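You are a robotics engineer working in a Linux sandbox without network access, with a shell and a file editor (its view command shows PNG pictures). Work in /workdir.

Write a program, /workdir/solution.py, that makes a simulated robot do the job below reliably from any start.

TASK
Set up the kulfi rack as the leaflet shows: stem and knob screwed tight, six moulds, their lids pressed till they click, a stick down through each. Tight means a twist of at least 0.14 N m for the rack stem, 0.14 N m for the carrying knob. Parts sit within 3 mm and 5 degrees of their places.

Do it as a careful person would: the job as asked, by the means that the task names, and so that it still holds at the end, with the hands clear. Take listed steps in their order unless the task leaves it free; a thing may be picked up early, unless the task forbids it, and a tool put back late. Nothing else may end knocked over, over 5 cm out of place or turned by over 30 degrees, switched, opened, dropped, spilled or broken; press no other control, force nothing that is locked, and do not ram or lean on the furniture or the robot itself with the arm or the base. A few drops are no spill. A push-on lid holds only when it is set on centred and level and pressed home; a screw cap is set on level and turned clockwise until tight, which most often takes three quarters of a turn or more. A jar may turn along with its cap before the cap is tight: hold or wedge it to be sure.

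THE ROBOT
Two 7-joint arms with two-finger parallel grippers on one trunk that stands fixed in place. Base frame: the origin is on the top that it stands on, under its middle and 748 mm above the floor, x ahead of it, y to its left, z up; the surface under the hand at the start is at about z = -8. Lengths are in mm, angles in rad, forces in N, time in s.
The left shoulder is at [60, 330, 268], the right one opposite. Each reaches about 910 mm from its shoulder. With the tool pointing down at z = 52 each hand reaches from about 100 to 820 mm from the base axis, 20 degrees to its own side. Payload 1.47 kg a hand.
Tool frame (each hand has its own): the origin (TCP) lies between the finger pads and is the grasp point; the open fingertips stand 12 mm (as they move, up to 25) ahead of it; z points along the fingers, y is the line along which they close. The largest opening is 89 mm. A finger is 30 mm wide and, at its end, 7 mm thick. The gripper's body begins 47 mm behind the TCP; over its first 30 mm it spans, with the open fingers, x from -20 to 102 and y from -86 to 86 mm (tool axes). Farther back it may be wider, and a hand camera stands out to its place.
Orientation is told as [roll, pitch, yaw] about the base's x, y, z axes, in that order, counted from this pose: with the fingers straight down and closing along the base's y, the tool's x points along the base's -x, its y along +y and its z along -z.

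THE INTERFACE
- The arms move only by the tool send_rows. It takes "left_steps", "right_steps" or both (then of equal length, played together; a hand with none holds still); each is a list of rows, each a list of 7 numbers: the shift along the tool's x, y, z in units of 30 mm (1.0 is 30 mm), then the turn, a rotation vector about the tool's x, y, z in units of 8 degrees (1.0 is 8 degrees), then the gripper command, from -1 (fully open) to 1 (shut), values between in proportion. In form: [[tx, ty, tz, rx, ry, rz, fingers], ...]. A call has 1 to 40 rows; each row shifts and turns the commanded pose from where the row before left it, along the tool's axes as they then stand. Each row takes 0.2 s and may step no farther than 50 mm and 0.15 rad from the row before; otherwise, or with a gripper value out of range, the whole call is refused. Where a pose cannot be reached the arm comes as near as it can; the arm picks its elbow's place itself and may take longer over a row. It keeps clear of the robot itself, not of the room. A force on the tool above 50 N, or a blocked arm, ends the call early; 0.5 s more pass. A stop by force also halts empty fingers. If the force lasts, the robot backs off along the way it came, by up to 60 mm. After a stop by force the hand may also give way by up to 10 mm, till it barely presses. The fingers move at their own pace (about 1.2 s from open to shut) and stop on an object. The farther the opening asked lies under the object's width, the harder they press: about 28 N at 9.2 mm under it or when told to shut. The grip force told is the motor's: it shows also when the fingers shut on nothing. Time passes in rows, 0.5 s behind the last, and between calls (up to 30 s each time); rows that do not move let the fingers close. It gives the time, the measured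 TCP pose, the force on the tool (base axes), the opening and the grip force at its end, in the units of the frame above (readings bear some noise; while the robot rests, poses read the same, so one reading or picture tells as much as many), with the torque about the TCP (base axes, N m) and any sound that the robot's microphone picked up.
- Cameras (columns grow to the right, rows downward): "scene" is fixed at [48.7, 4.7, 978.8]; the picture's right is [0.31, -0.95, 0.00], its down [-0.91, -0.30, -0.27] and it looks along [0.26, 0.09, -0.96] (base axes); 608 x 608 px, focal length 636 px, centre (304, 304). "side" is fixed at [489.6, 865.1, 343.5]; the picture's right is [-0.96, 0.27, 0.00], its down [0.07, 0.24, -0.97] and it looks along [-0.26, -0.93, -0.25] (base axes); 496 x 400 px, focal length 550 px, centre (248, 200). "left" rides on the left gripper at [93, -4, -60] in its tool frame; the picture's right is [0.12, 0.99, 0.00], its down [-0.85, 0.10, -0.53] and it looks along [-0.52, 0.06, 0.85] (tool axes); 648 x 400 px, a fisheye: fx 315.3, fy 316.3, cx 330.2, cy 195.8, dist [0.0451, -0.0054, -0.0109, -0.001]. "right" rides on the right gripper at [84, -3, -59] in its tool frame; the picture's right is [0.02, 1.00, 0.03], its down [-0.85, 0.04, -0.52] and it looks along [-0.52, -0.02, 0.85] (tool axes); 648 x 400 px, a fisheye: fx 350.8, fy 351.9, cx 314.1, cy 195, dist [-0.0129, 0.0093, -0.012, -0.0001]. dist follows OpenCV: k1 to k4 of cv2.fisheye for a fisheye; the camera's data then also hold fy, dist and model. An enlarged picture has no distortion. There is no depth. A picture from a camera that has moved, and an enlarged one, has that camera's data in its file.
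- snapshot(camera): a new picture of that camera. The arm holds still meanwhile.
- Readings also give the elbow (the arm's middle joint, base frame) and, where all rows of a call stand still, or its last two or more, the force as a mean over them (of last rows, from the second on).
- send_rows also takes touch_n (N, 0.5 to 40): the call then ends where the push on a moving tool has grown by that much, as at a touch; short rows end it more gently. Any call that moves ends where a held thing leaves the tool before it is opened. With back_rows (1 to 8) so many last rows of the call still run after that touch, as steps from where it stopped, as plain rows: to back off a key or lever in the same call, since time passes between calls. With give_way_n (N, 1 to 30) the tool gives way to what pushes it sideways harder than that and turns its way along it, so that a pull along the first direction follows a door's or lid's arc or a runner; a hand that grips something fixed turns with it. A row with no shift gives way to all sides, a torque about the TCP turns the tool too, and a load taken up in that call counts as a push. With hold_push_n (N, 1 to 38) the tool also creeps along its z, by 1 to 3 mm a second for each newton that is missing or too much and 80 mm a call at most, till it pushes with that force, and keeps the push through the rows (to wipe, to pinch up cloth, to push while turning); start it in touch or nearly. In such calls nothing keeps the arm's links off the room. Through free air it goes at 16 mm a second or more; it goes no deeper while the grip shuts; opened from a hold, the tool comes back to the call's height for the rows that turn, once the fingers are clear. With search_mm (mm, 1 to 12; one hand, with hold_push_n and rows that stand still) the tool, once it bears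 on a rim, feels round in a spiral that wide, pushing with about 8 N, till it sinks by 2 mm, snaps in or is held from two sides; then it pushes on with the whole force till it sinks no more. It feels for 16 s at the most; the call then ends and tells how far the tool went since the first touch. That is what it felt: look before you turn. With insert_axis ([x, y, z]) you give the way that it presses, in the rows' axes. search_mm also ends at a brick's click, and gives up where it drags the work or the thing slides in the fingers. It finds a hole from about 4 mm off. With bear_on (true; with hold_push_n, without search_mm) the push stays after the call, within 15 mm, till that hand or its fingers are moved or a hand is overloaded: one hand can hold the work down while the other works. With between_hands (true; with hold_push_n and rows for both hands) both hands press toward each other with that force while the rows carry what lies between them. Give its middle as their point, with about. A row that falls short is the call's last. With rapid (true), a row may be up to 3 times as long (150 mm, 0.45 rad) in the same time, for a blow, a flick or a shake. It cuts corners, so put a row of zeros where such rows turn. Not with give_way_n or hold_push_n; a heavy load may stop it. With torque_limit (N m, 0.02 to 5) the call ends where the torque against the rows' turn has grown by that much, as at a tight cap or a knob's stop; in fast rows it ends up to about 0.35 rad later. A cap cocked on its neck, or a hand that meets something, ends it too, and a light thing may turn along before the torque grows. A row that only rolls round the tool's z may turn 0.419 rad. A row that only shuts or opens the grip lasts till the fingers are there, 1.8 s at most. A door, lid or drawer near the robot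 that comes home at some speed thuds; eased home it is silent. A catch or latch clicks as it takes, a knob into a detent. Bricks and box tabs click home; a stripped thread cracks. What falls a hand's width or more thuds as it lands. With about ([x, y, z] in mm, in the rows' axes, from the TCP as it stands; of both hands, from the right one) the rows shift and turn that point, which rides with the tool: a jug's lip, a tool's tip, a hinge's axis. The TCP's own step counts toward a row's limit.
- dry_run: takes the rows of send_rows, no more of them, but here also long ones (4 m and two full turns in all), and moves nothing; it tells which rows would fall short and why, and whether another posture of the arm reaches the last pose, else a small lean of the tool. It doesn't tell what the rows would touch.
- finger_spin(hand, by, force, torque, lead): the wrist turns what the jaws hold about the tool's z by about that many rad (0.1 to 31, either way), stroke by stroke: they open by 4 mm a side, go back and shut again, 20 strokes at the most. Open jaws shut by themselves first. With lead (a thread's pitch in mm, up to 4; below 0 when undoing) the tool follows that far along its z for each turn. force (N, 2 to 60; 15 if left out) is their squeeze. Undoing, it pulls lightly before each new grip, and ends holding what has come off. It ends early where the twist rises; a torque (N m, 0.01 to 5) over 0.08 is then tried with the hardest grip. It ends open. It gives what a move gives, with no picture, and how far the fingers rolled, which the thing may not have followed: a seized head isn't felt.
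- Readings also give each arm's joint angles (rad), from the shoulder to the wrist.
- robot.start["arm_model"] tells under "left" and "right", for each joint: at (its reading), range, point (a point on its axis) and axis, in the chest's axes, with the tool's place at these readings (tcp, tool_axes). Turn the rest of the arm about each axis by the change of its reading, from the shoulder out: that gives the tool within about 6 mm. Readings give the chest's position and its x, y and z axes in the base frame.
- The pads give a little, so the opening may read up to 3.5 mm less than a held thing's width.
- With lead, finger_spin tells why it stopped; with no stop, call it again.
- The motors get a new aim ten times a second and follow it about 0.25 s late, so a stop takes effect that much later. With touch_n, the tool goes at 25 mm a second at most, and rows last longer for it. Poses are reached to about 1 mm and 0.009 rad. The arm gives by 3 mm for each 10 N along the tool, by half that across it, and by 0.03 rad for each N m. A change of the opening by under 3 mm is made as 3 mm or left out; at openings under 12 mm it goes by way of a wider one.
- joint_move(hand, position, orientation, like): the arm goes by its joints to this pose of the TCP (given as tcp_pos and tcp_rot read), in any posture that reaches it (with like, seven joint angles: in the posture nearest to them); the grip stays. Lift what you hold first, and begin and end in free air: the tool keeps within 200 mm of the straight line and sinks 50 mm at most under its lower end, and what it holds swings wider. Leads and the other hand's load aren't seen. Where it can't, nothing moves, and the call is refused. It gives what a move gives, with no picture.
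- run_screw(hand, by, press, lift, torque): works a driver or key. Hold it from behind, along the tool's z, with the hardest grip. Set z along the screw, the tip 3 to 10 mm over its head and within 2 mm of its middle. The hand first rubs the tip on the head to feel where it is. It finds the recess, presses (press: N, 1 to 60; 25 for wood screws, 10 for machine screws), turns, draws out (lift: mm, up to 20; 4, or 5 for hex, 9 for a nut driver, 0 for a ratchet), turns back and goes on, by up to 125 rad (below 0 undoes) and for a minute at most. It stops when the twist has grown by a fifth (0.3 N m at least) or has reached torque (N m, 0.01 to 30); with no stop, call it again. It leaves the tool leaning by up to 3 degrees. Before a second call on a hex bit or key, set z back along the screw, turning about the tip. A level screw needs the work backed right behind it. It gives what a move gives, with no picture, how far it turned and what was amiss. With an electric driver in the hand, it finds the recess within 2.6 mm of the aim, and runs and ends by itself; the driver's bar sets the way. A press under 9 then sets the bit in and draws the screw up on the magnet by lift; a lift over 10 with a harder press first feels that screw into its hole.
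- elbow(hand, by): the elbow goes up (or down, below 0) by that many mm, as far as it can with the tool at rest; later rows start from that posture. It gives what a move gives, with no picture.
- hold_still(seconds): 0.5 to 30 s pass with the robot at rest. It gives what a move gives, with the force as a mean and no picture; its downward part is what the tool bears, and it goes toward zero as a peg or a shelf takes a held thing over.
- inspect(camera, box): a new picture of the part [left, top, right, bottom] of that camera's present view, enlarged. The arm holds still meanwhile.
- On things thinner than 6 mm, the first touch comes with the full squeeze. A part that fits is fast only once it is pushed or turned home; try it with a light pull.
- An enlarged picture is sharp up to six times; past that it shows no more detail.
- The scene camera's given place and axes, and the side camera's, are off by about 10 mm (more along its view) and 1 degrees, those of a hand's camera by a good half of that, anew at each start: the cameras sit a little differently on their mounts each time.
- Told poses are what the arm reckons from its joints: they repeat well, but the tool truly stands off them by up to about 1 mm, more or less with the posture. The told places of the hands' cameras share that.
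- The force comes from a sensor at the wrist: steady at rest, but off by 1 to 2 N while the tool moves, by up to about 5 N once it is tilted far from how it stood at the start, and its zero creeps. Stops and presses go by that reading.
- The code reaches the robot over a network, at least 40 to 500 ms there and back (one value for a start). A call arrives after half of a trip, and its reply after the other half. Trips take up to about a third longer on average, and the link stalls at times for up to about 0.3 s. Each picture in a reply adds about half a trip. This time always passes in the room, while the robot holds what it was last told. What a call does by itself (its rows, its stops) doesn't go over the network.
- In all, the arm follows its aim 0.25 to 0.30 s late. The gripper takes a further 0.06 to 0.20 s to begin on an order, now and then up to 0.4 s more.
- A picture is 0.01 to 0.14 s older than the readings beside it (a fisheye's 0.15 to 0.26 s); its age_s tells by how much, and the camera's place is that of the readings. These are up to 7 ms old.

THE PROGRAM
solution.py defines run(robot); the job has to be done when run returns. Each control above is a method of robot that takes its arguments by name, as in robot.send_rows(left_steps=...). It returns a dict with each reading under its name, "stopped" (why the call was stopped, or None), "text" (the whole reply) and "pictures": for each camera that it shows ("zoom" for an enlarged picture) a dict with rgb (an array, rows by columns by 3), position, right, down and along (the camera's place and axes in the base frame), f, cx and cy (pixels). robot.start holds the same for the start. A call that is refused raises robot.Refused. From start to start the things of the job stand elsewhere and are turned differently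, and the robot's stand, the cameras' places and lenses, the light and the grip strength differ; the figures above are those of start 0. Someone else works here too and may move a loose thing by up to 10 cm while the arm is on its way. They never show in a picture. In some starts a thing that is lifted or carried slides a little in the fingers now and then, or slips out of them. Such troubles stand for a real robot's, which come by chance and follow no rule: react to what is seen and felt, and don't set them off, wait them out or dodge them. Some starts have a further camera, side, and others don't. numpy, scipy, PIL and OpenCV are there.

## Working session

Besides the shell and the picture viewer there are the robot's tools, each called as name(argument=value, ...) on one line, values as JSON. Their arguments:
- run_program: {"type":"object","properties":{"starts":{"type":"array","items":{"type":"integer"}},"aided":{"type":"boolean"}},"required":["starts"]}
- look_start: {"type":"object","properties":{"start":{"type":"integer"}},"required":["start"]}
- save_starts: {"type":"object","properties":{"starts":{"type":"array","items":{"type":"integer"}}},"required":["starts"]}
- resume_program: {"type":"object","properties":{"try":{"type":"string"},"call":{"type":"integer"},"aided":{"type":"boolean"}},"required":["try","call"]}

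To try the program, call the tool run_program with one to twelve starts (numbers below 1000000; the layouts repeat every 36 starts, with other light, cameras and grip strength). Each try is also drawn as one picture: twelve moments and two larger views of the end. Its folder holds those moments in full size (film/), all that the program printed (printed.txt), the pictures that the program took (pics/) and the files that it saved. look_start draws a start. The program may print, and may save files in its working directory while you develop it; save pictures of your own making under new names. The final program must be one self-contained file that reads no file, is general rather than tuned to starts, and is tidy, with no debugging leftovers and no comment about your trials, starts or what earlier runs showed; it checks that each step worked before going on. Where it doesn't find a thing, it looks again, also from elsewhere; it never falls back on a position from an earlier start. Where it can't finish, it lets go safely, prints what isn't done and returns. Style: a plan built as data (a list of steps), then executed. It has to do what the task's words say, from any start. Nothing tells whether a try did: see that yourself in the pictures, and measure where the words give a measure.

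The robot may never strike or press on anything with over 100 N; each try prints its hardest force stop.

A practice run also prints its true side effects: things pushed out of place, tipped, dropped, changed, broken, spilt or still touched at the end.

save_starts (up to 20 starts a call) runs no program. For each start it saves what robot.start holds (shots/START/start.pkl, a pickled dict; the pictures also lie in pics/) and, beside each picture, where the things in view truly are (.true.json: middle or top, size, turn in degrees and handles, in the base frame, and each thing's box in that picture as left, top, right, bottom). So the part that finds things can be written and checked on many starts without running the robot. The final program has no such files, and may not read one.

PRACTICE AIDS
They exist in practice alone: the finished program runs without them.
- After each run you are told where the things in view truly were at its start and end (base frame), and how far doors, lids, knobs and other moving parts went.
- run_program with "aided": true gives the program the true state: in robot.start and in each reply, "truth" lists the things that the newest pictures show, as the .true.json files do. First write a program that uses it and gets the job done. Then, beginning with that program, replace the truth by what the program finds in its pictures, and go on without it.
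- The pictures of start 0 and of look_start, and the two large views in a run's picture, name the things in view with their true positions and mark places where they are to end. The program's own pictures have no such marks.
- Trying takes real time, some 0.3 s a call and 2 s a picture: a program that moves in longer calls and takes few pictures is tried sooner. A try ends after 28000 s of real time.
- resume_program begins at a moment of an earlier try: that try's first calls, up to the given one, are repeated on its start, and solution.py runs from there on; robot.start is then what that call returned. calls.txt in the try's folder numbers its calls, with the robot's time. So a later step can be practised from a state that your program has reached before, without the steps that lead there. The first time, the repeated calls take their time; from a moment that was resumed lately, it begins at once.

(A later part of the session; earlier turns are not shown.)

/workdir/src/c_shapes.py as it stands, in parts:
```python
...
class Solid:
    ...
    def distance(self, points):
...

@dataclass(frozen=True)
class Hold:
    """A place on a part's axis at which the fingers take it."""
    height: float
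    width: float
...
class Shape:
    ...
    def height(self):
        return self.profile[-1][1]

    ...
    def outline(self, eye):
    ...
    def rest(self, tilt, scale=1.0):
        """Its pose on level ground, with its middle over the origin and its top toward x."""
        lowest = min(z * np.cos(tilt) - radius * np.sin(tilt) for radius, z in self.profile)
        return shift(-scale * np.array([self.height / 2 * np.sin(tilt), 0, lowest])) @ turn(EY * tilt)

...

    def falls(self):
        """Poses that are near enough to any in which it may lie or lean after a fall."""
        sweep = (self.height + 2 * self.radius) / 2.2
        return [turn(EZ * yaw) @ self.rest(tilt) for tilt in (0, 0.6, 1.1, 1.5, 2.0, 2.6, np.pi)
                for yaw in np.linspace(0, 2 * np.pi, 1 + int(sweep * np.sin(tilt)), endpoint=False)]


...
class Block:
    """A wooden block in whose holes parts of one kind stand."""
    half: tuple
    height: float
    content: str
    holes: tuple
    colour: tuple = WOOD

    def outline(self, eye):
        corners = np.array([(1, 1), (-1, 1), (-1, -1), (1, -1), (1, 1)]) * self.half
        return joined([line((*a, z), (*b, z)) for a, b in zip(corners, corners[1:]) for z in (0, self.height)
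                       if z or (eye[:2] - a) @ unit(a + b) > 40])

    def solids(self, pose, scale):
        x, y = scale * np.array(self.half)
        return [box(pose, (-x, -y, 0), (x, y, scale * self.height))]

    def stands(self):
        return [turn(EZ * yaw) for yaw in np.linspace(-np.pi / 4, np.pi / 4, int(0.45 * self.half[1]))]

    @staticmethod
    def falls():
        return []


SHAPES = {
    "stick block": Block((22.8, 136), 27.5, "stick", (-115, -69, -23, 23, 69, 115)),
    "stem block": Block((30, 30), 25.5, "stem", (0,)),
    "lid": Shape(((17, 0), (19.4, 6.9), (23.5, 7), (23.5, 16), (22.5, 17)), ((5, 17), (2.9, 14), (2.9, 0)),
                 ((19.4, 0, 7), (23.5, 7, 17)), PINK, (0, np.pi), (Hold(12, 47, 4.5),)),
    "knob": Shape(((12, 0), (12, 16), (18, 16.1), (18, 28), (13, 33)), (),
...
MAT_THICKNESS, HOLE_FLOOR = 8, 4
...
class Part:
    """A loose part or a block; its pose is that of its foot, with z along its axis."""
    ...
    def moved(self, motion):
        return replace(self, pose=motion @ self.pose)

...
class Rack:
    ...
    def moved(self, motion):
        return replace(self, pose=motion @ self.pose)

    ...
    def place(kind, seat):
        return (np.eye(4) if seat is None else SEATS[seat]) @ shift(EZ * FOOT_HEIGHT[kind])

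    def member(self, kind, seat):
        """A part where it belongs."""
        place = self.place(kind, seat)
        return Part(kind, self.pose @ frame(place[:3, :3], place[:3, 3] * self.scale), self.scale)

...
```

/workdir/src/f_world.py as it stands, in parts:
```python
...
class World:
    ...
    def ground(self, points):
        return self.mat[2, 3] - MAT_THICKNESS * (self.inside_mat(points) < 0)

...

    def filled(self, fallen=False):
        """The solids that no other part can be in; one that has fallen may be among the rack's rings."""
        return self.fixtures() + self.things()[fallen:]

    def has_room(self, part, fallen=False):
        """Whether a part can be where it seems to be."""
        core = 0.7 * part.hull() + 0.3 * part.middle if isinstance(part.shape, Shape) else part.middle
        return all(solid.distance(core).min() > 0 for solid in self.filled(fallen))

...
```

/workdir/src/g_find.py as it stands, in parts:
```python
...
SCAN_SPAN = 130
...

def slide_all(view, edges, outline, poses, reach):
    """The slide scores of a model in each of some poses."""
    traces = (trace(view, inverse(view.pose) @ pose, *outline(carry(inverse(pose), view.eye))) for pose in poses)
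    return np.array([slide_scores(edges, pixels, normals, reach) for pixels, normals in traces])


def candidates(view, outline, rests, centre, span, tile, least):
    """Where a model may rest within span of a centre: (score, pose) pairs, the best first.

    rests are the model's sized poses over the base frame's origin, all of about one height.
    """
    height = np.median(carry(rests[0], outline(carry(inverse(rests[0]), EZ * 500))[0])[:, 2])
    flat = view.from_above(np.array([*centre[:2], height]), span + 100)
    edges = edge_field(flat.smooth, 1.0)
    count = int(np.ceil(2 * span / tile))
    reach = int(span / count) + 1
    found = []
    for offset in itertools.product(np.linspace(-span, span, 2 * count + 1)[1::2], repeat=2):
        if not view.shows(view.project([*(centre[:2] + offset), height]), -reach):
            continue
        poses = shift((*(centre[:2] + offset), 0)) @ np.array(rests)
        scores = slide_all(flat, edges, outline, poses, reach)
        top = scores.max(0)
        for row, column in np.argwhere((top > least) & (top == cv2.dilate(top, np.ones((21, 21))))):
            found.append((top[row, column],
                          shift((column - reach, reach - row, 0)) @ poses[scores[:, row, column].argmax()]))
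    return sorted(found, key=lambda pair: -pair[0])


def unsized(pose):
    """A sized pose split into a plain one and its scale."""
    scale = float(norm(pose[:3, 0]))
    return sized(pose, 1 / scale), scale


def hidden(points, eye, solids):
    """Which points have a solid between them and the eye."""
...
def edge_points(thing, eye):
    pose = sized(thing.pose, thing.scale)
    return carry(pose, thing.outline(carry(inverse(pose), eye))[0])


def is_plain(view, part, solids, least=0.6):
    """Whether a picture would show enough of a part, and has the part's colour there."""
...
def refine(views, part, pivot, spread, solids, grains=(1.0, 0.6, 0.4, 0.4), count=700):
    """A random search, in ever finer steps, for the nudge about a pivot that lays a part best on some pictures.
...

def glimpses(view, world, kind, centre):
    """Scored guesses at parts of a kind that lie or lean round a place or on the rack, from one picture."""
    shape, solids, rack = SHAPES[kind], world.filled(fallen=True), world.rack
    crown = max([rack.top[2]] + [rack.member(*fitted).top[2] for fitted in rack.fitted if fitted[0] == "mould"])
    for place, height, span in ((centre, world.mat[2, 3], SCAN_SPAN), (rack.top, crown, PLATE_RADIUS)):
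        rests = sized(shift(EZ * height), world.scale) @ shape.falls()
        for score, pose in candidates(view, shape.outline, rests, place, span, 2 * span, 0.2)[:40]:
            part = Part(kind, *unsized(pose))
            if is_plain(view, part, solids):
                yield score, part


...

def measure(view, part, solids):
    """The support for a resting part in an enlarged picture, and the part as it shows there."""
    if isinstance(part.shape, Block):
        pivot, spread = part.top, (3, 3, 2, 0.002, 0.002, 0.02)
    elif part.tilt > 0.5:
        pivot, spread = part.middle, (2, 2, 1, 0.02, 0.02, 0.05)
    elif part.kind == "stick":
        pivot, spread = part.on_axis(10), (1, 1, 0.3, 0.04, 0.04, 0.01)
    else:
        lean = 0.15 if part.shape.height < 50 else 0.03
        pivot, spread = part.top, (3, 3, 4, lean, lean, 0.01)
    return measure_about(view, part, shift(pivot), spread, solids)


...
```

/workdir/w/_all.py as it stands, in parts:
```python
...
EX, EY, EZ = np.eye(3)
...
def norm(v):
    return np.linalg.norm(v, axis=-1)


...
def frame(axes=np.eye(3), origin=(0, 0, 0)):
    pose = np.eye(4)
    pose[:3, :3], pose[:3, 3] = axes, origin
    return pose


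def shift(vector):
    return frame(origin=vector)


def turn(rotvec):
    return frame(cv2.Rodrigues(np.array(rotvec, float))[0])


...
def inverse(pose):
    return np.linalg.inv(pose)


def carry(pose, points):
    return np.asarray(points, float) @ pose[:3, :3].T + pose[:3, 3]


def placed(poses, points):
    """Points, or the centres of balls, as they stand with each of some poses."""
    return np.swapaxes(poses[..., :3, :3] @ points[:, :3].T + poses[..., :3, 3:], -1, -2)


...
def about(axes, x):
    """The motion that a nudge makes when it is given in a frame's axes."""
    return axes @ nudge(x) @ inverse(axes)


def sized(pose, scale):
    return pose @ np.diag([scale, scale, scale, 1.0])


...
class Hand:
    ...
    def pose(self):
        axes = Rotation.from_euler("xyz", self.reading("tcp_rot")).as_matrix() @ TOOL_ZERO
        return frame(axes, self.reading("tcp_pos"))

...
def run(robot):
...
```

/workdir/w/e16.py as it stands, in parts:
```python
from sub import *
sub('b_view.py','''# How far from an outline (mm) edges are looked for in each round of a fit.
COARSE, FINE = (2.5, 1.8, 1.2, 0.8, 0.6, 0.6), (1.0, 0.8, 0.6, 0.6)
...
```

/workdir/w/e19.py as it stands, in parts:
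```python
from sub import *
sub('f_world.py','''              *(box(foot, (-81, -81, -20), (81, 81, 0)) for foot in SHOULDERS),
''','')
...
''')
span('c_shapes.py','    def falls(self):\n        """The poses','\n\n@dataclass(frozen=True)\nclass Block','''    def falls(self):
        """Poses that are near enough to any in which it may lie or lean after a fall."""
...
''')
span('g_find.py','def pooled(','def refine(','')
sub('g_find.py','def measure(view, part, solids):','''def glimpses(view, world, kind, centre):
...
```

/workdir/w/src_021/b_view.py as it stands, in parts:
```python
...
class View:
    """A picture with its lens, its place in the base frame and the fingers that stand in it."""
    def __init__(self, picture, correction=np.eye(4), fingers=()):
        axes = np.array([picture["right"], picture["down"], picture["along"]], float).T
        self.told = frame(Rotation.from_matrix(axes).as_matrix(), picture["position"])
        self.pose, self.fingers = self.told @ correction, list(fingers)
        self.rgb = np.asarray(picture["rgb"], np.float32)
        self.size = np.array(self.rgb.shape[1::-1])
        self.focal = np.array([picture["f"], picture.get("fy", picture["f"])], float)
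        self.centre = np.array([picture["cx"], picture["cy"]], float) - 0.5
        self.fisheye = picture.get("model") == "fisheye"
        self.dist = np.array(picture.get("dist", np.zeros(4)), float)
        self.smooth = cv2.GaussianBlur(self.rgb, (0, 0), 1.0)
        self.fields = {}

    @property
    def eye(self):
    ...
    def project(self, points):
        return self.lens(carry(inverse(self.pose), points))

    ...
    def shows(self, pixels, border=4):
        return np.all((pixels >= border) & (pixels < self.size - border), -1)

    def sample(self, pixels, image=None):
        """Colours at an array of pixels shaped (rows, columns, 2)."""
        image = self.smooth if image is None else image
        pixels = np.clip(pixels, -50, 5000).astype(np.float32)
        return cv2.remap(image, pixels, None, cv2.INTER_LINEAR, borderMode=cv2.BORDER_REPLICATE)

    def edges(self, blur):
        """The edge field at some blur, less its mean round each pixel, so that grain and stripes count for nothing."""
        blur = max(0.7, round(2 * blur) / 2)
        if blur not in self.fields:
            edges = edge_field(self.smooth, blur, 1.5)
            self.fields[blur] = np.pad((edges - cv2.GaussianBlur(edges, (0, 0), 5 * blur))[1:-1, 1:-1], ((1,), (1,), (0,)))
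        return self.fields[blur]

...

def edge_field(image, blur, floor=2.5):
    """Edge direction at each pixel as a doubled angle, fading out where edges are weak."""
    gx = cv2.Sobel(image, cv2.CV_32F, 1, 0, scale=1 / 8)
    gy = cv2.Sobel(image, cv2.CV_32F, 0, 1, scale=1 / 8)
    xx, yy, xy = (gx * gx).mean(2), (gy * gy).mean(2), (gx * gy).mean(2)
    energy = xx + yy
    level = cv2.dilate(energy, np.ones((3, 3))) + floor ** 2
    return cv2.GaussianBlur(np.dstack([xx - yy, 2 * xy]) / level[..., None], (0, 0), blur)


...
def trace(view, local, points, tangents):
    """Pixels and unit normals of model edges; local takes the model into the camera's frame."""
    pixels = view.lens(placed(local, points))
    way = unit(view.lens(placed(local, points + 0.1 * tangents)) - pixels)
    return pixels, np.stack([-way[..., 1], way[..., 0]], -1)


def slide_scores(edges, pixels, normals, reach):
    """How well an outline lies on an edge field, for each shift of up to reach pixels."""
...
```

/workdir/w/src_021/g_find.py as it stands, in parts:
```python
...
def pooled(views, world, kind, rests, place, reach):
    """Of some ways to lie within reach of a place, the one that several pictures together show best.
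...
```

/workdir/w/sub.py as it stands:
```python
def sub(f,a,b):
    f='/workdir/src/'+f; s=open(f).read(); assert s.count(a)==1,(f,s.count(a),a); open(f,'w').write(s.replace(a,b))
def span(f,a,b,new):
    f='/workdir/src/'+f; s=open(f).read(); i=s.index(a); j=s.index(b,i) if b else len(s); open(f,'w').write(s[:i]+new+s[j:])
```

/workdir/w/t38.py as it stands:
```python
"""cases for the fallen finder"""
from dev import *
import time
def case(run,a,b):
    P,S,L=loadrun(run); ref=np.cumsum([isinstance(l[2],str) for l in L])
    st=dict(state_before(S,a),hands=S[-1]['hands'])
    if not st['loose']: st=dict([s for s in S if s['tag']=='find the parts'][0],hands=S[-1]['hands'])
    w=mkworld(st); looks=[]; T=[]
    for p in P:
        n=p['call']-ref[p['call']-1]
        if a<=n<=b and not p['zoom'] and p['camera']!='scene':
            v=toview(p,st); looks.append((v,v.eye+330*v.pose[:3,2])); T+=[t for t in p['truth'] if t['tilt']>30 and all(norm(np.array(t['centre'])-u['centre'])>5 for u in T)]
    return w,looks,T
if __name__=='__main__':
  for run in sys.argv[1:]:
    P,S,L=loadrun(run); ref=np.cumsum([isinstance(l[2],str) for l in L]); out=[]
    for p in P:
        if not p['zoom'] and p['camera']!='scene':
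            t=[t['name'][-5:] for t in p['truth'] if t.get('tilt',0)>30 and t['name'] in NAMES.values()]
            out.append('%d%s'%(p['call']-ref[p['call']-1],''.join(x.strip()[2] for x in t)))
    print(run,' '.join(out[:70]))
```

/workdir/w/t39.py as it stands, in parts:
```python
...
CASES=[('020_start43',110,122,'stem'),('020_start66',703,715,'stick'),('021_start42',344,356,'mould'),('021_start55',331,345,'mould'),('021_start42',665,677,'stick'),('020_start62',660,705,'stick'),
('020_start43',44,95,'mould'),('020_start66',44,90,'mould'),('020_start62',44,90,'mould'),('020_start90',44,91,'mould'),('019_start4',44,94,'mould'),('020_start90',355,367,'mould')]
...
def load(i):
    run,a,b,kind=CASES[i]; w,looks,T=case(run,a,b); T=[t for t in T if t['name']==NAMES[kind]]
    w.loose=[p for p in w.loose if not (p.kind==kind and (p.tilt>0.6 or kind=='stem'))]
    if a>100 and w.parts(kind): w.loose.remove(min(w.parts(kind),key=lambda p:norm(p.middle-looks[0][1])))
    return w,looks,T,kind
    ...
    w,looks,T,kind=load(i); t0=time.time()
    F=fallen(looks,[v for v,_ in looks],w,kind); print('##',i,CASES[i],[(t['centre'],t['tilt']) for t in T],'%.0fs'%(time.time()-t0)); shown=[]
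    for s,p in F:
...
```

View /workdir/w/o.png

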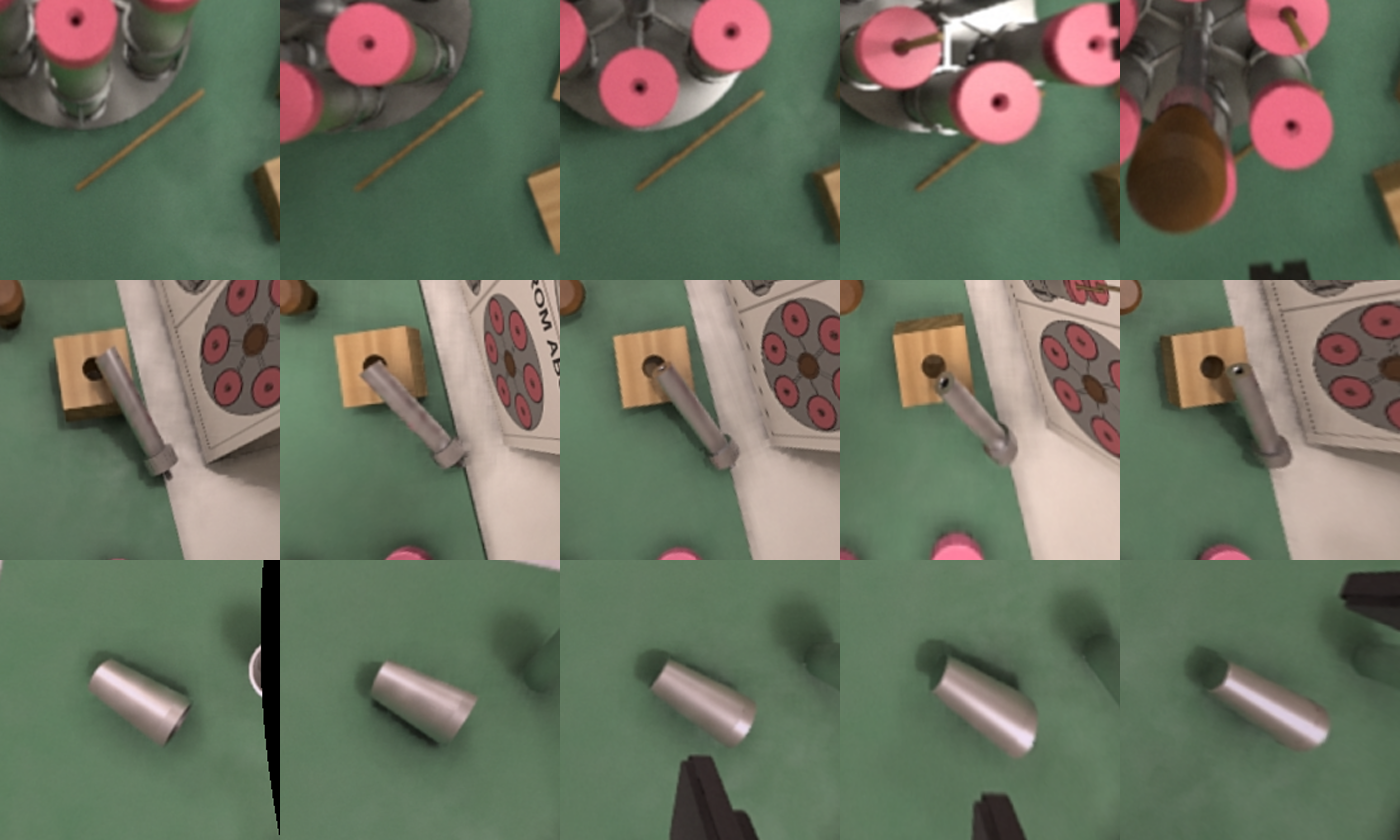

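```bash
cd /workdir/w; cat > e20.py <<'E'
from sub import *
span('c_shapes.py','    def falls(self):\n        """Poses that','\n\n@dataclass(frozen=True)\nclass Block','''    def falls(self, leaning):
        """The poses in which it may lie on the ground after a fall, or lean on something."""
        step = 12 / max(self.height, 2 * self.radius)
        return [turn(EZ * yaw) @ self.rest(tilt) for tilt in (np.arange(0.4, 2.8, step) if leaning else self.tilts)
                for yaw in np.linspace(0, 2 * np.pi, 1 + int(2 * np.pi * np.sin(tilt) / step), endpoint=False)]
''')
sub('c_shapes.py','''
    @staticmethod
    def falls():
        return []
''','')
sub('b_view.py','''        self.fields = {}

    @property''','''        self.heed, self.fields = np.ones(self.rgb.shape[:2], np.float32), {}

    @property''')
span('b_view.py','    def edges(self, blur):','\n\ndef edge_field','''    def disregard(self, points):
        """Leave the picture's rim and the outlines along some points out of its edges."""
        pixels, self.fields = self.project(points), {}
        heed = np.pad(np.ones_like(self.heed)[1:-1, 1:-1], 1)
        heed[tuple(np.round(pixels[self.shows(pixels)]).astype(int).T[::-1])] = 0
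        self.heed = cv2.erode(heed, np.ones((5, 5)))

    def edges(self, blur):
        """The edge field at some blur, less its mean round each pixel, so that grain and stripes count for nothing."""
        blur = max(0.7, round(2 * blur) / 2)
        if blur not in self.fields:
            edges = edge_field(self.smooth, blur, 1.5, self.heed)
            edges -= cv2.GaussianBlur(edges, (0, 0), 5 * blur)
            self.fields[blur] = np.pad(edges[1:-1, 1:-1], ((1,), (1,), (0,)))
        return self.fields[blur]

    def from_above(self, centre, span):
        """The picture as if the camera looked straight down, with a pixel to the mm at the centre's height."""
        steps = np.arange(-span, span + 1.0)
        pixels = self.project(centre + steps[:, None] * EX - steps[:, None, None] * EY)
        x, y, z = self.eye - centre
        flat = View({"rgb": self.sample(pixels, self.rgb) * self.shows(pixels, 0)[..., None],
                     "position": self.eye, "right": EX, "down": -EY, "along": -EZ,
                     "f": z, "cx": span + 0.5 + x, "cy": span + 0.5 - y})
        flat.heed = self.sample(pixels, self.heed)
        return flat
''')
sub('b_view.py','def edge_field(image, blur, floor=2.5):','def edge_field(image, blur, floor=2.5, heed=1.0):')
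sub('b_view.py','np.dstack([xx - yy, 2 * xy]) / level[..., None]','np.dstack([xx - yy, 2 * xy]) * (heed / level)[..., None]')
span('g_find.py','def slide_all(','def candidates(','''def slide_all(view, edges, outline, poses, reach, pace=1):
    """The slide scores of a model in each of some poses, for shifts in paces of some pixels."""
    traces = (trace(view, inverse(view.pose) @ pose, *outline(carry(inverse(pose), view.eye))) for pose in poses)
    edges = edges[::pace, ::pace].copy()
    return np.array([slide_scores(edges, pixels / pace, normals, reach // pace) for pixels, normals in traces])


''')
span('g_find.py','def glimpses(','def measure(view','''def pooled(views, world, kind, rests, place, reach=36):
    """Of some ways to lie within reach of a place, the one that the nearest pictures show best, after its score."""
    shape, solids = SHAPES[kind], world.filled(fallen=True)
    poses = sized(shift(place), world.scale) @ rests
    middle = placed(poses, EZ[None] * shape.height / 2).mean((0, 1))
    views = (view for view in sorted(views, key=lambda view: norm(view.eye - middle))
             if view.shows(view.project(middle), 40) and not hidden(middle[None], view.eye, view.fingers)[0])
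    views = list(itertools.islice(views, 5))
    if len(views) < 3:
        return 0.0, None
    scores = sum(slide_all(flat, flat.edges(1.0), shape.outline, poses, reach, 2)
                 for flat in (view.from_above(middle, reach + 100) for view in views))
    k, row, column = np.unravel_index(scores.argmax(), scores.shape)
    part = Part(kind, *unsized(shift((2 * column - reach, reach - 2 * row, 0)) @ poses[k]))
    pivot, lean = frame(part.pose[:3, :3], part.middle), 4 / max(shape.height, 2 * shape.radius)
    score, x = refine(views, part, pivot, (2, 2, 2 + shape.height / 20, lean, lean, 0), solids, count=400)
    part = part.moved(about(pivot, x))
    return score * (sum(is_plain(view, part, solids, 0.5) for view in views) > 1), part


def fallen(views, world, kind, places, leaning):
    """Scored guesses at parts of a kind that lie round some places, or else lean or lie on things there."""
    lattice = carry(world.mat, [(x, y, 0) for x in range(-420, 400, 66) for y in range(-594, 600, 66)])
    lattice[:, 2] = world.ground(lattice)
    shape, found = SHAPES[kind], []
    for tile in lattice[norm(lattice[:, None] - places).min(1) < 1.4 * SCAN_SPAN]:
        column = tile + np.arange(110.0)[:, None] * EZ
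        gaps = np.min([solid.distance(column) for solid in world.filled()], 0)
        if not leaning or gaps.min() < 30 + shape.height / 4:
            found.append(pooled(views, world, kind, shape.falls(leaning), tile))
        for top in world.tops(tile) if leaning else ():
            found.append(pooled(views, world, kind, shape.falls(False), np.append(tile[:2], top)))
    return sorted(found, key=lambda pair: -pair[0])


''')
sub('g_find.py','''        column = tile + np.arange(110.0)[:, None] * EZ
        gaps = np.min([solid.distance(column) for solid in world.filled()], 0)
        if not leaning or gaps.min() < 30 + shape.height / 4:
''','''        if not leaning or min(solid.distance(tile + 10 * EZ) for solid in world.filled()) < 30 + shape.height / 4:
''')
sub('f_world.py','''    def filled(self, fallen=False):''','''    def tops(self, place):
        """The heights at which something may lie on the rack or a block near a place."""
        carriers = [self.rack, *(self.rack.member(*fitted) for fitted in self.rack.fitted if fitted[0] in ("mould", "lid")),
                    *(part for part in self.loose if isinstance(part.shape, Block))]
        return {4 * round(thing.top[2] / 4) for thing in carriers
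                if thing.solids()[0].distance(np.append(place[:2], thing.pose[2, 3] + 5)) < 35}

    def outlines(self, eye):
        """Points along the edges of all that is known."""
        under = self.mat @ shift(-EZ * MAT_THICKNESS)
        rim, _ = Block(tuple(self.mat_half), MAT_THICKNESS, "", ()).outline(carry(inverse(under), eye))
        return np.vstack([carry(under, rim), *(edge_points(thing, eye) for thing in (self.rack, *self.loose))])

    def filled(self, fallen=False):''')
E
python e20.py; python - <<'E'
s=open('t39.py').read()
a=s.index("    F=fallen(")
s=s[:a]+'''    V=[v for v,_ in looks]; places=[c for _,c in looks]
    for v in V: v.disregard(w.outlines(v.eye))
    for leaning in (0,1):
      t0=time.time(); F=[f for f in fallen(V,w,kind,places,leaning) if f[1]]; print('##',i,CASES[i],[(t['centre'],t['tilt']) for t in T],len(F),'%.0fs'%(time.time()-t0)); shown=[]; hit=0
      for s,p in F:
        if any(norm(p.middle-q.middle)<6 and abs(p.pose[:3,2]@q.pose[:3,2])>0.95 for q in shown): continue
        shown.append(p); n=sum(norm(p.middle-q.middle)<6 for _,q in F); ok=any(norm(p.middle-t['centre'])<6 for t in T); hit+=ok
        if len(shown)<4 or ok: print('  %.3f'%s,p.middle.round(),p.pose[:3,2],'tilt %.0f'%np.degrees(p.tilt),w.has_room(p,True),n,'TRUE' if ok else '',flush=True)
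      if hit or len(V)>6: break
'''
open('t39.py','w').write(s)
E
export OMP_NUM_THREADS=1; (timeout 570 python t39.py 2 0 6 8 10 4 > d1.txt 2>&1 &) ; timeout 570 python t39.py 1 3 11 7 9 5 > d2.txt 2>&1; sleep 3; cat d1.txt d2.txt
```

```text
## 2 ('021_start42', 344, 356, 'mould') [([403.0, 315.0, 20.0], 85)] 24 12s
  0.163 [403. 315.  20.] [ 0.85 -0.51  0.12] tilt 83 True 1 TRUE
  0.135 [129. 356.  11.] [-0.    1.    0.09] tilt 85 False 1 
  0.082 [465. 281.  21.] [-0.88  0.46  0.09] tilt 85 True 1 
## 0 ('020_start43', 110, 122, 'stem') [([547.0, -225.0, 32.0], 111)] 23 19s
  0.058 [ 540. -232.    8.] [ 0.72 -0.69  0.03] tilt 88 False 1 
  0.055 [ 578. -298.    6.] [-0.26  0.97  0.02] tilt 89 True 1 
  0.044 [525.  -5.  41.] [-0.02  0.02  1.  ] tilt 2 False 1 
## 0 ('020_start43', 110, 122, 'stem') [([547.0, -225.0, 32.0], 111)] 28 203s
  0.173 [ 547. -225.   31.] [ 0.53 -0.76 -0.38] tilt 112 True 1 TRUE
  0.072 [ 357. -118.   52.] [-0.55  0.15 -0.82] tilt 145 True 1 
  0.063 [ 565. -166.   17.] [-0.98 -0.02  0.18] tilt 79 False 1 
## 1 ('020_start66', 703, 715, 'stick') [([357.0, -144.0, 1.0], 90)] 24 17s
  0.228 [ 357. -145.    3.] [0.79 0.61 0.01] tilt 90 True 3 TRUE
  0.000 [ 114. -108.   -8.] [ 1.    0.   -0.01] tilt 91 True 1 
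  0.000 [ 162. -193.    3.] [0.21 0.98 0.01] tilt 89 True 1 
## 3 ('021_start55', 331, 345, 'mould') [([447.0, 163.0, 21.0], 85)] 25 14s
  0.229 [448. 163.  21.] [-0.13 -0.99  0.11] tilt 83 True 1 TRUE
  0.112 [437. 164.  22.] [-0.2  -0.97  0.15] tilt 81 True 1 
  0.076 [416. 155.  22.] [ 0.99 -0.06  0.09] tilt 85 True 1 
## 11 ('020_start90', 355, 367, 'mould') [([325.0, 298.0, 17.0], 85)] 23 14s
  0.203 [325. 298.  16.] [-0.94 -0.34  0.08] tilt 86 True 1 TRUE
  0.090 [254. 272.  17.] [0.94 0.33 0.08] tilt 85 True 2 
  0.059 [330. 338.  18.] [ 0.34 -0.93  0.14] tilt 82 True 1 
## 7 ('020_start66', 44, 90, 'mould') [([222.0, 254.0, 10.0], 85)] 115 62s
  0.174 [222. 254.   9.] [-0.98  0.18  0.1 ] tilt 84 True 1 TRUE
  0.126 [  1. 304.  10.] [ 0.01 -1.    0.05] tilt 87 False 1 
  0.120 [147. 270.  11.] [ 0.97 -0.26 -0.  ] tilt 90 True 1 
## 9 ('020_start90', 44, 91, 'mould') [([186.0, 220.0, 9.0], 85)] 110 59s
  0.182 [186. 221.   9.] [-1.    0.05  0.08] tilt 85 True 1 TRUE
  0.139 [101. 284.   8.] [ 1.   -0.01  0.01] tilt 89 False 1 
  0.137 [109. 227.  10.] [ 0.99 -0.11  0.02] tilt 89 True 1 
## 5 ('020_start62', 660, 705, 'stick') [] 121 89s
  0.070 [ 572. -221.   -8.] [-0.78  0.63  0.  ] tilt 90 True 1 
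  0.066 [ 198. -312.   -5.] [-0.97  0.23 -0.01] tilt 91 True 1 
  0.058 [193.  12.   1.] [-0.08 -1.   -0.  ] tilt 90 True 1 
```

```bash
cd /workdir/w; sleep 120; tail -n +13 d1.txt; cat > t42.py <<'E'
from t39 import *
import cProfile,pstats
w,looks,T,kind=load(0); V=[v for v,_ in looks]; R=SHAPES[kind].falls(True); print(len(R))
cProfile.run("pooled(V,w,kind,R,np.array([540,-220,4.]))",'/tmp/p'); pstats.Stats('/tmp/p').sort_stats('cumtime').print_stats(12)
E
OMP_NUM_THREADS=1 python t42.py | cut -c1-130 | grep -v '^$'
```

```text
## 6 ('020_start43', 44, 95, 'mould') [([97.0, 64.0, 17.0], 85)] 120 66s
  0.158 [96. 64. 18.] [-0.96 -0.27  0.11] tilt 84 True 1 TRUE
  0.105 [460.  87.  24.] [-0.98 -0.19 -0.02] tilt 91 False 1 
  0.092 [98. 57. 25.] [-0.94 -0.3   0.13] tilt 82 True 1 
## 8 ('020_start62', 44, 90, 'mould') [([220.0, 359.0, 9.0], 85), ([211.0, 299.0, 10.0], 85)] 109 62s
  0.189 [220. 359.   9.] [-1.    0.01  0.08] tilt 85 True 1 TRUE
  0.187 [210. 299.   8.] [-0.98  0.19  0.09] tilt 85 True 1 TRUE
  0.147 [138. 312.  11.] [ 0.98 -0.2   0.03] tilt 88 False 1 
1045
Tue Jan  5 03:01:10 2027    /tmp/p
         5542642 function calls (5542632 primitive calls) in 15.112 seconds
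   Ordered by: cumulative time
   List reduced from 261 to 12 due to restriction <12>
   ncalls  tottime  percall  cumtime  percall filename:lineno(function)
        1    0.000    0.000   15.112   15.112 {built-in method builtins.exec}
        1    0.000    0.000   15.112   15.112 <string>:1(<module>)
        1    0.001    0.001   15.111   15.111 /workdir/w/_all.py:1353(pooled)
        3    0.012    0.004   14.702    4.901 {built-in method builtins.sum}
        6    0.000    0.000   14.656    2.443 /workdir/w/_all.py:1363(<genexpr>)
        5    0.044    0.009   14.535    2.907 /workdir/w/_all.py:1233(slide_all)
     5230    0.097    0.000    8.691    0.002 /workdir/w/_all.py:1235(<genexpr>)
     5240    0.620    0.000    7.651    0.001 /workdir/w/_all.py:376(outline)
     5225    0.178    0.000    5.786    0.001 /workdir/w/_all.py:200(slide_scores)
     5225    4.911    0.001    4.911    0.001 {matchTemplate}
    36680    0.362    0.000    2.439    0.000 /workdir/w/_all.py:324(circle)
    31434    0.201    0.000    2.159    0.000 /workdir/w/_all.py:329(line)
```

```bash
cd /workdir/w; tail -n 9 d1.txt; grep -h "examine .* tilt \(8\|9\|1[0-9]\)[0-9]\." ../runs/0{19,20,21}*/printed.txt | cut -c1-120
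```

```text
  0.063 [ 565. -166.   17.] [-0.98 -0.02  0.18] tilt 79 False 1 
## 6 ('020_start43', 44, 95, 'mould') [([97.0, 64.0, 17.0], 85)] 120 66s
  0.158 [96. 64. 18.] [-0.96 -0.27  0.11] tilt 84 True 1 TRUE
  0.105 [460.  87.  24.] [-0.98 -0.19 -0.02] tilt 91 False 1 
  0.092 [98. 57. 25.] [-0.94 -0.3   0.13] tilt 82 True 1 
## 8 ('020_start62', 44, 90, 'mould') [([220.0, 359.0, 9.0], 85), ([211.0, 299.0, 10.0], 85)] 109 62s
  0.189 [220. 359.   9.] [-1.    0.01  0.08] tilt 85 True 1 TRUE
  0.187 [210. 299.   8.] [-0.98  0.19  0.09] tilt 85 True 1 TRUE
  0.147 [138. 312.  11.] [ 0.98 -0.2   0.03] tilt 88 False 1 
   examine stick [  83.1 -205.3   -7.4] tilt 89.9 moved [ 0.3  0.2 -0. ] share 0.27
   examine stick [497.7 195.5   0.6] tilt 89.9 moved [ 1.3 -0.1  0.1] share 0.39
   examine stick [409.2 176.7  61.4] tilt 176.5 moved [-0.  -7.   0.3] share 0.24
   examine stick [458.4  56.3  -0.7] tilt 89.3 moved [ 0.2  0.2 -0.4] share 0.38
   examine stick [522.7 161.9   1. ] tilt 89.9 moved [ 1.7 -3.3  0.4] share 0.25
   examine stick [583.2 270.5  -7.8] tilt 90.2 moved [-0.1  0.1 -0. ] share 0.25
   examine stick [461.9  63.9   0.8] tilt 90.3 moved [-0.1  0.6  0. ] share 0.33
   examine stick [493.3  30.5   0.9] tilt 90.1 moved [0.4 0.8 0.1] share 0.26
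   examine stick [421.5 139.1   1. ] tilt 90.1 moved [0.5 0.4 0.1] share 0.50
   examine stick [421.5 139.    0.9] tilt 90.1 moved [-0.3  0.   0.1] share 0.54
   examine stick [462.8  70.9   2.1] tilt 91.0 moved [0.1 0.2 0.3] share 0.47
   examine stick [447.5 163.5   0.2] tilt 90.1 moved [ 0.6 -0.2 -0. ] share 0.23
   examine stick [427.6 144.1   0.8] tilt 89.9 moved [ 0.1 -0.1 -0.1] share 0.27
   examine stick [427.6 144.1   0.8] tilt 90.1 moved [ 0.4 -0.2  0.1] share 0.47
   examine stick [435.5  45.   61.6] tilt 179.3 moved [ 0.8 -0.8  0. ] share 0.36
   examine mould [279.1 413.2  18.7] tilt 85.1 moved [ 1.7 -1.3  0.3] share 0.12
   examine mould [187.5 221.7   7.4] tilt 84.3 moved [ 0.5  0.4 -2.5] share 0.92
   examine mould [210.4 296.    6.6] tilt 84.3 moved [ 0.4 -1.8 -3.5] share 0.87
   examine mould [181.5  71.   10.5] tilt 85.1 moved [-0.8 -1.5 -0.1] share 0.25
   examine mould [457.  136.6  18.7] tilt 85.6 moved [-3.8  0.6 -0.2] share 0.27
   examine mould [530.2 329.1  17. ] tilt 84.2 moved [-5.7  2.4 -1.1] share 0.17
   examine mould [559.5 212.   37.7] tilt 176.6 moved [2.5 3.6 0.2] share 0.32
   examine mould [450.5  87.6  18.9] tilt 84.4 moved [ 2.3 -2.4  0.7] share 0.13
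   examine mould [500.3 241.1  20. ] tilt 86.0 moved [3.3 1.8 0.8] share 0.24
   examine mould [570.2  58.8  31. ] tilt 177.2 moved [-0.2  1.7  1.8] share 0.35
   examine mould [ 64.  132.   10.3] tilt 84.9 moved [-1.1 -3.8 -0.3] share 0.15
   examine mould [488.9 432.4  18.5] tilt 85.1 moved [-1.6 -0.3 -0.1] share 0.08
   examine mould [455.2 437.3  18.2] tilt 85.1 moved [ 2.6 -1.3 -0.4] share 0.06
   examine mould [516.5 -96.3  37.3] tilt 178.6 moved [ 0.4 -0.5 -0.1] share 0.35
   examine mould [222.1 251.9  33.9] tilt 176.4 moved [-1.3  1.7  3.6] share 0.34
   examine mould [60.1 46.4 10.6] tilt 85.0 moved [ 1.  -1.9  0. ] share 0.18
   examine mould [458.5 278.4  17.6] tilt 84.5 moved [ 3.2  3.4 -0.7] share 0.10
   examine mould [433.6 271.5  18.7] tilt 85.1 moved [-0.8  0.5  0. ] share 0.18
   examine mould [269.1 253.8  40.1] tilt 178.2 moved [1.5 1.  2.6] share 0.23
   examine mould [336.4 169.8  19.1] tilt 85.1 moved [-0.9 -2.6  0.4] share 0.11
   examine mould [518.8  64.3  37.6] tilt 178.6 moved [-0.1 -0.8  0.1] share 0.29
   examine mould [ 475.7 -128.3   38.7] tilt 177.3 moved [-1.2  0.5  1.3] share 0.31
   examine mould [139.3  27.4  10.6] tilt 85.0 moved [-0.8  0.1 -0.1] share 0.10
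   examine mould [202.8  48.8  11.1] tilt 85.4 moved [ 0.6 -1.   0.2] share 0.24
   examine mould [195.9  -8.   18.6] tilt 85.0 moved [-0.3  0.4 -0.1] share 0.19
   examine mould [220.5   6.9  18.4] tilt 85.1 moved [-2.3 -1.9 -0.3] share 0.27
   examine mould [431.8 311.7  18.5] tilt 85.3 moved [-0.5 -1.7 -0.3] share 0.18
   examine mould [542.6 375.5  17.9] tilt 84.8 moved [-3.9  0.6 -0.6] share 0.16
   examine mould [536.2 362.8  17.9] tilt 84.8 moved [-2.  -2.3 -0.5] share 0.18
   examine mould [540.4 373.1  19.8] tilt 85.7 moved [3.4 2.3 0.8] share 0.22
   examine mould [118.8 138.1  10.8] tilt 85.1 moved [-2.1 -0.5  0.1] share 0.08
   examine mould [321.1 370.2  17.4] tilt 85.0 moved [ 1.9 -3.9 -1.2] share 0.18
   examine mould [492.7 443.1  10.8] tilt 85.1 moved [-0.4  0.3  0.1] share 0.08
   examine mould [309.6 321.5  18.5] tilt 85.0 moved [ 1.6  0.4 -0.1] share 0.10
   examine mould [100.2   2.9  10. ] tilt 84.7 moved [ 3.2  0.3 -0.5] share 0.10
   examine mould [83.6  6.3 11. ] tilt 85.1 moved [ 0.4 -3.5  0.3] share 0.14
   examine mould [272.9 285.7  18. ] tilt 84.7 moved [ 2.   1.1 -0.4] share 0.17
   examine mould [469.4 276.8  18.4] tilt 85.0 moved [ 2.4  1.  -0.2] share 0.06
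   examine mould [390.1 298.9  18.2] tilt 85.0 moved [ 1.9  0.8 -0.4] share 0.14
   examine mould [223.  255.8   7.1] tilt 84.3 moved [ 1.3  3.2 -3. ] share 0.75
   examine mould [542.4 271.2  18.4] tilt 85.3 moved [-1.2 -3.3 -0.3] share 0.11
   examine mould [ 26.2 108.3  10.3] tilt 84.9 moved [ 1.4  1.6 -0.1] share 0.07
   examine mould [125.4  77.4  10.8] tilt 85.2 moved [2.9 3.6 0.2] share 0.07
   examine mould [394.3  61.6  18.5] tilt 85.0 moved [0.6 0.3 0. ] share 0.08
   examine mould [381.3  53.4  18.6] tilt 85.1 moved [0.8 0.5 0. ] share 0.06
   examine mould [ 38.2 100.8  11.1] tilt 85.2 moved [-2.5 -1.3  0.4] share 0.15
   examine mould [105.8  89.8  31.4] tilt 177.4 moved [-2.7 -6.3  0.6] share 0.28
   examine mould [294.6 222.3  18.6] tilt 85.1 moved [ 0.8 -3.   0.1] share 0.06
   examine mould [366.6 231.3  18.5] tilt 85.1 moved [ 0.1  0.  -0. ] share 0.19
   examine mould [ 408.3 -105.2   18.3] tilt 85.2 moved [-0.6  2.4 -0.4] share 0.06
   examine mould [409.5   6.8  40.6] tilt 179.5 moved [1.4 1.8 2.8] share 0.20
   examine mould [ 492.2 -241.    38.8] tilt 178.2 moved [ 2.1 -2.5  0.5] share 0.43
   examine mould [197.8 159.8  23.2] tilt 84.9 moved [ 1.4 -3.7 -0. ] share 0.11
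   examine mould [193.6 176.9  23.1] tilt 85.0 moved [-2.2  1.9 -0.2] share 0.09
   examine mould [215.3 155.6  23.8] tilt 85.4 moved [ 0.5 -0.7  0.2] share 0.16
   examine mould [211.2 151.7  23.8] tilt 85.1 moved [ 2.6 -0.5  0.4] share 0.12
   examine mould [185.    8.8  44.9] tilt 179.4 moved [-1.1  0.5  0.4] share 0.41
   examine mould [348.7 238.5  23.5] tilt 85.1 moved [0.  1.9 0.1] share 0.18
   examine mould [425.9 293.3  23.1] tilt 84.9 moved [-1.2  0.3 -0.1] share 0.08
   examine mould [449.7 275.2  23.8] tilt 85.5 moved [-0.4  0.9  0.1] share 0.28
   examine mould [370.  254.   22.7] tilt 85.2 moved [-2.3 -2.6 -0.8] share 0.23
   examine mould [569.4 -29.2  37.5] tilt 179.1 moved [0.9 0.5 0.3] share 0.34
   examine mould [ 289.5 -263.2   50. ] tilt 178.9 moved [-2.6  1.8  4.5] share 0.29
   examine mould [ 40.2 136.6  15.1] tilt 85.0 moved [ 1.3 -3.1 -0.2] share 0.12
   examine mould [ 39.1 159.7  15.1] tilt 85.1 moved [ 1.6  1.3 -0.3] share 0.06
   examine mould [ 42.1 124.9  15.3] tilt 85.0 moved [1.6 2.1 0. ] share 0.08
   examine mould [277.2 274.9  23.5] tilt 85.0 moved [-1.3  0.8  0.2] share 0.19
   examine mould [230.5 388.6  15.5] tilt 85.0 moved [-3.5 -0.6  0.2] share 0.09
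   examine mould [228.8 391.1  15.3] tilt 85.1 moved [ 0.7  0.5 -0. ] share 0.04
   examine mould [395.2 294.4  23.2] tilt 85.1 moved [-1.4 -1.6 -0.2] share 0.10
   examine mould [390.7  46.1  44.3] tilt 179.5 moved [-1.4 -0.9 -0.3] share 0.66
   examine mould [97.8 63.4 14.4] tilt 84.2 moved [ 1.5 -0.1 -2.1] share 0.95
   examine mould [208.  299.8   8. ] tilt 84.4 moved [-1.6  0.2 -0.8] share 0.93 True
   examine mould [447.7 350.6  17.1] tilt 84.7 moved [1.8 0.6 0.1] share 0.92 True
   examine mould [218.3 358.9  10.5] tilt 84.8 moved [-1.3 -0.2  1.4] share 0.84 True
   examine mould [333.2 353.3  14.4] tilt 85.1 moved [ 2.8  0.8 -2.8] share 0.86 True
   examine mould [220.  254.    8.3] tilt 84.4 moved [-1.4 -0.3 -1. ] share 0.82 True
   examine mould [347.4 155.9  15.4] tilt 84.4 moved [ 1.6 -0.5 -1.9] share 0.93 True
   examine mould [183.8 221.1   9.1] tilt 84.3 moved [-1.3  0.2  1.1] share 0.73 True
   examine mould [326.1 297.1  13.8] tilt 85.1 moved [ 1.5 -0.9 -2.8] share 0.79 True
   examine mould [402.5 315.6  19.5] tilt 84.3 moved [-0.1  1.  -2.3] share 0.95 True
   examine mould [446.9 164.1  20.4] tilt 84.4 moved [-1.1  0.2  0.3] share 0.92 True
   examine mould [253.5  88.5  21. ] tilt 85.0 moved [-0.5 -0.9  0.4] share 0.97 True
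```

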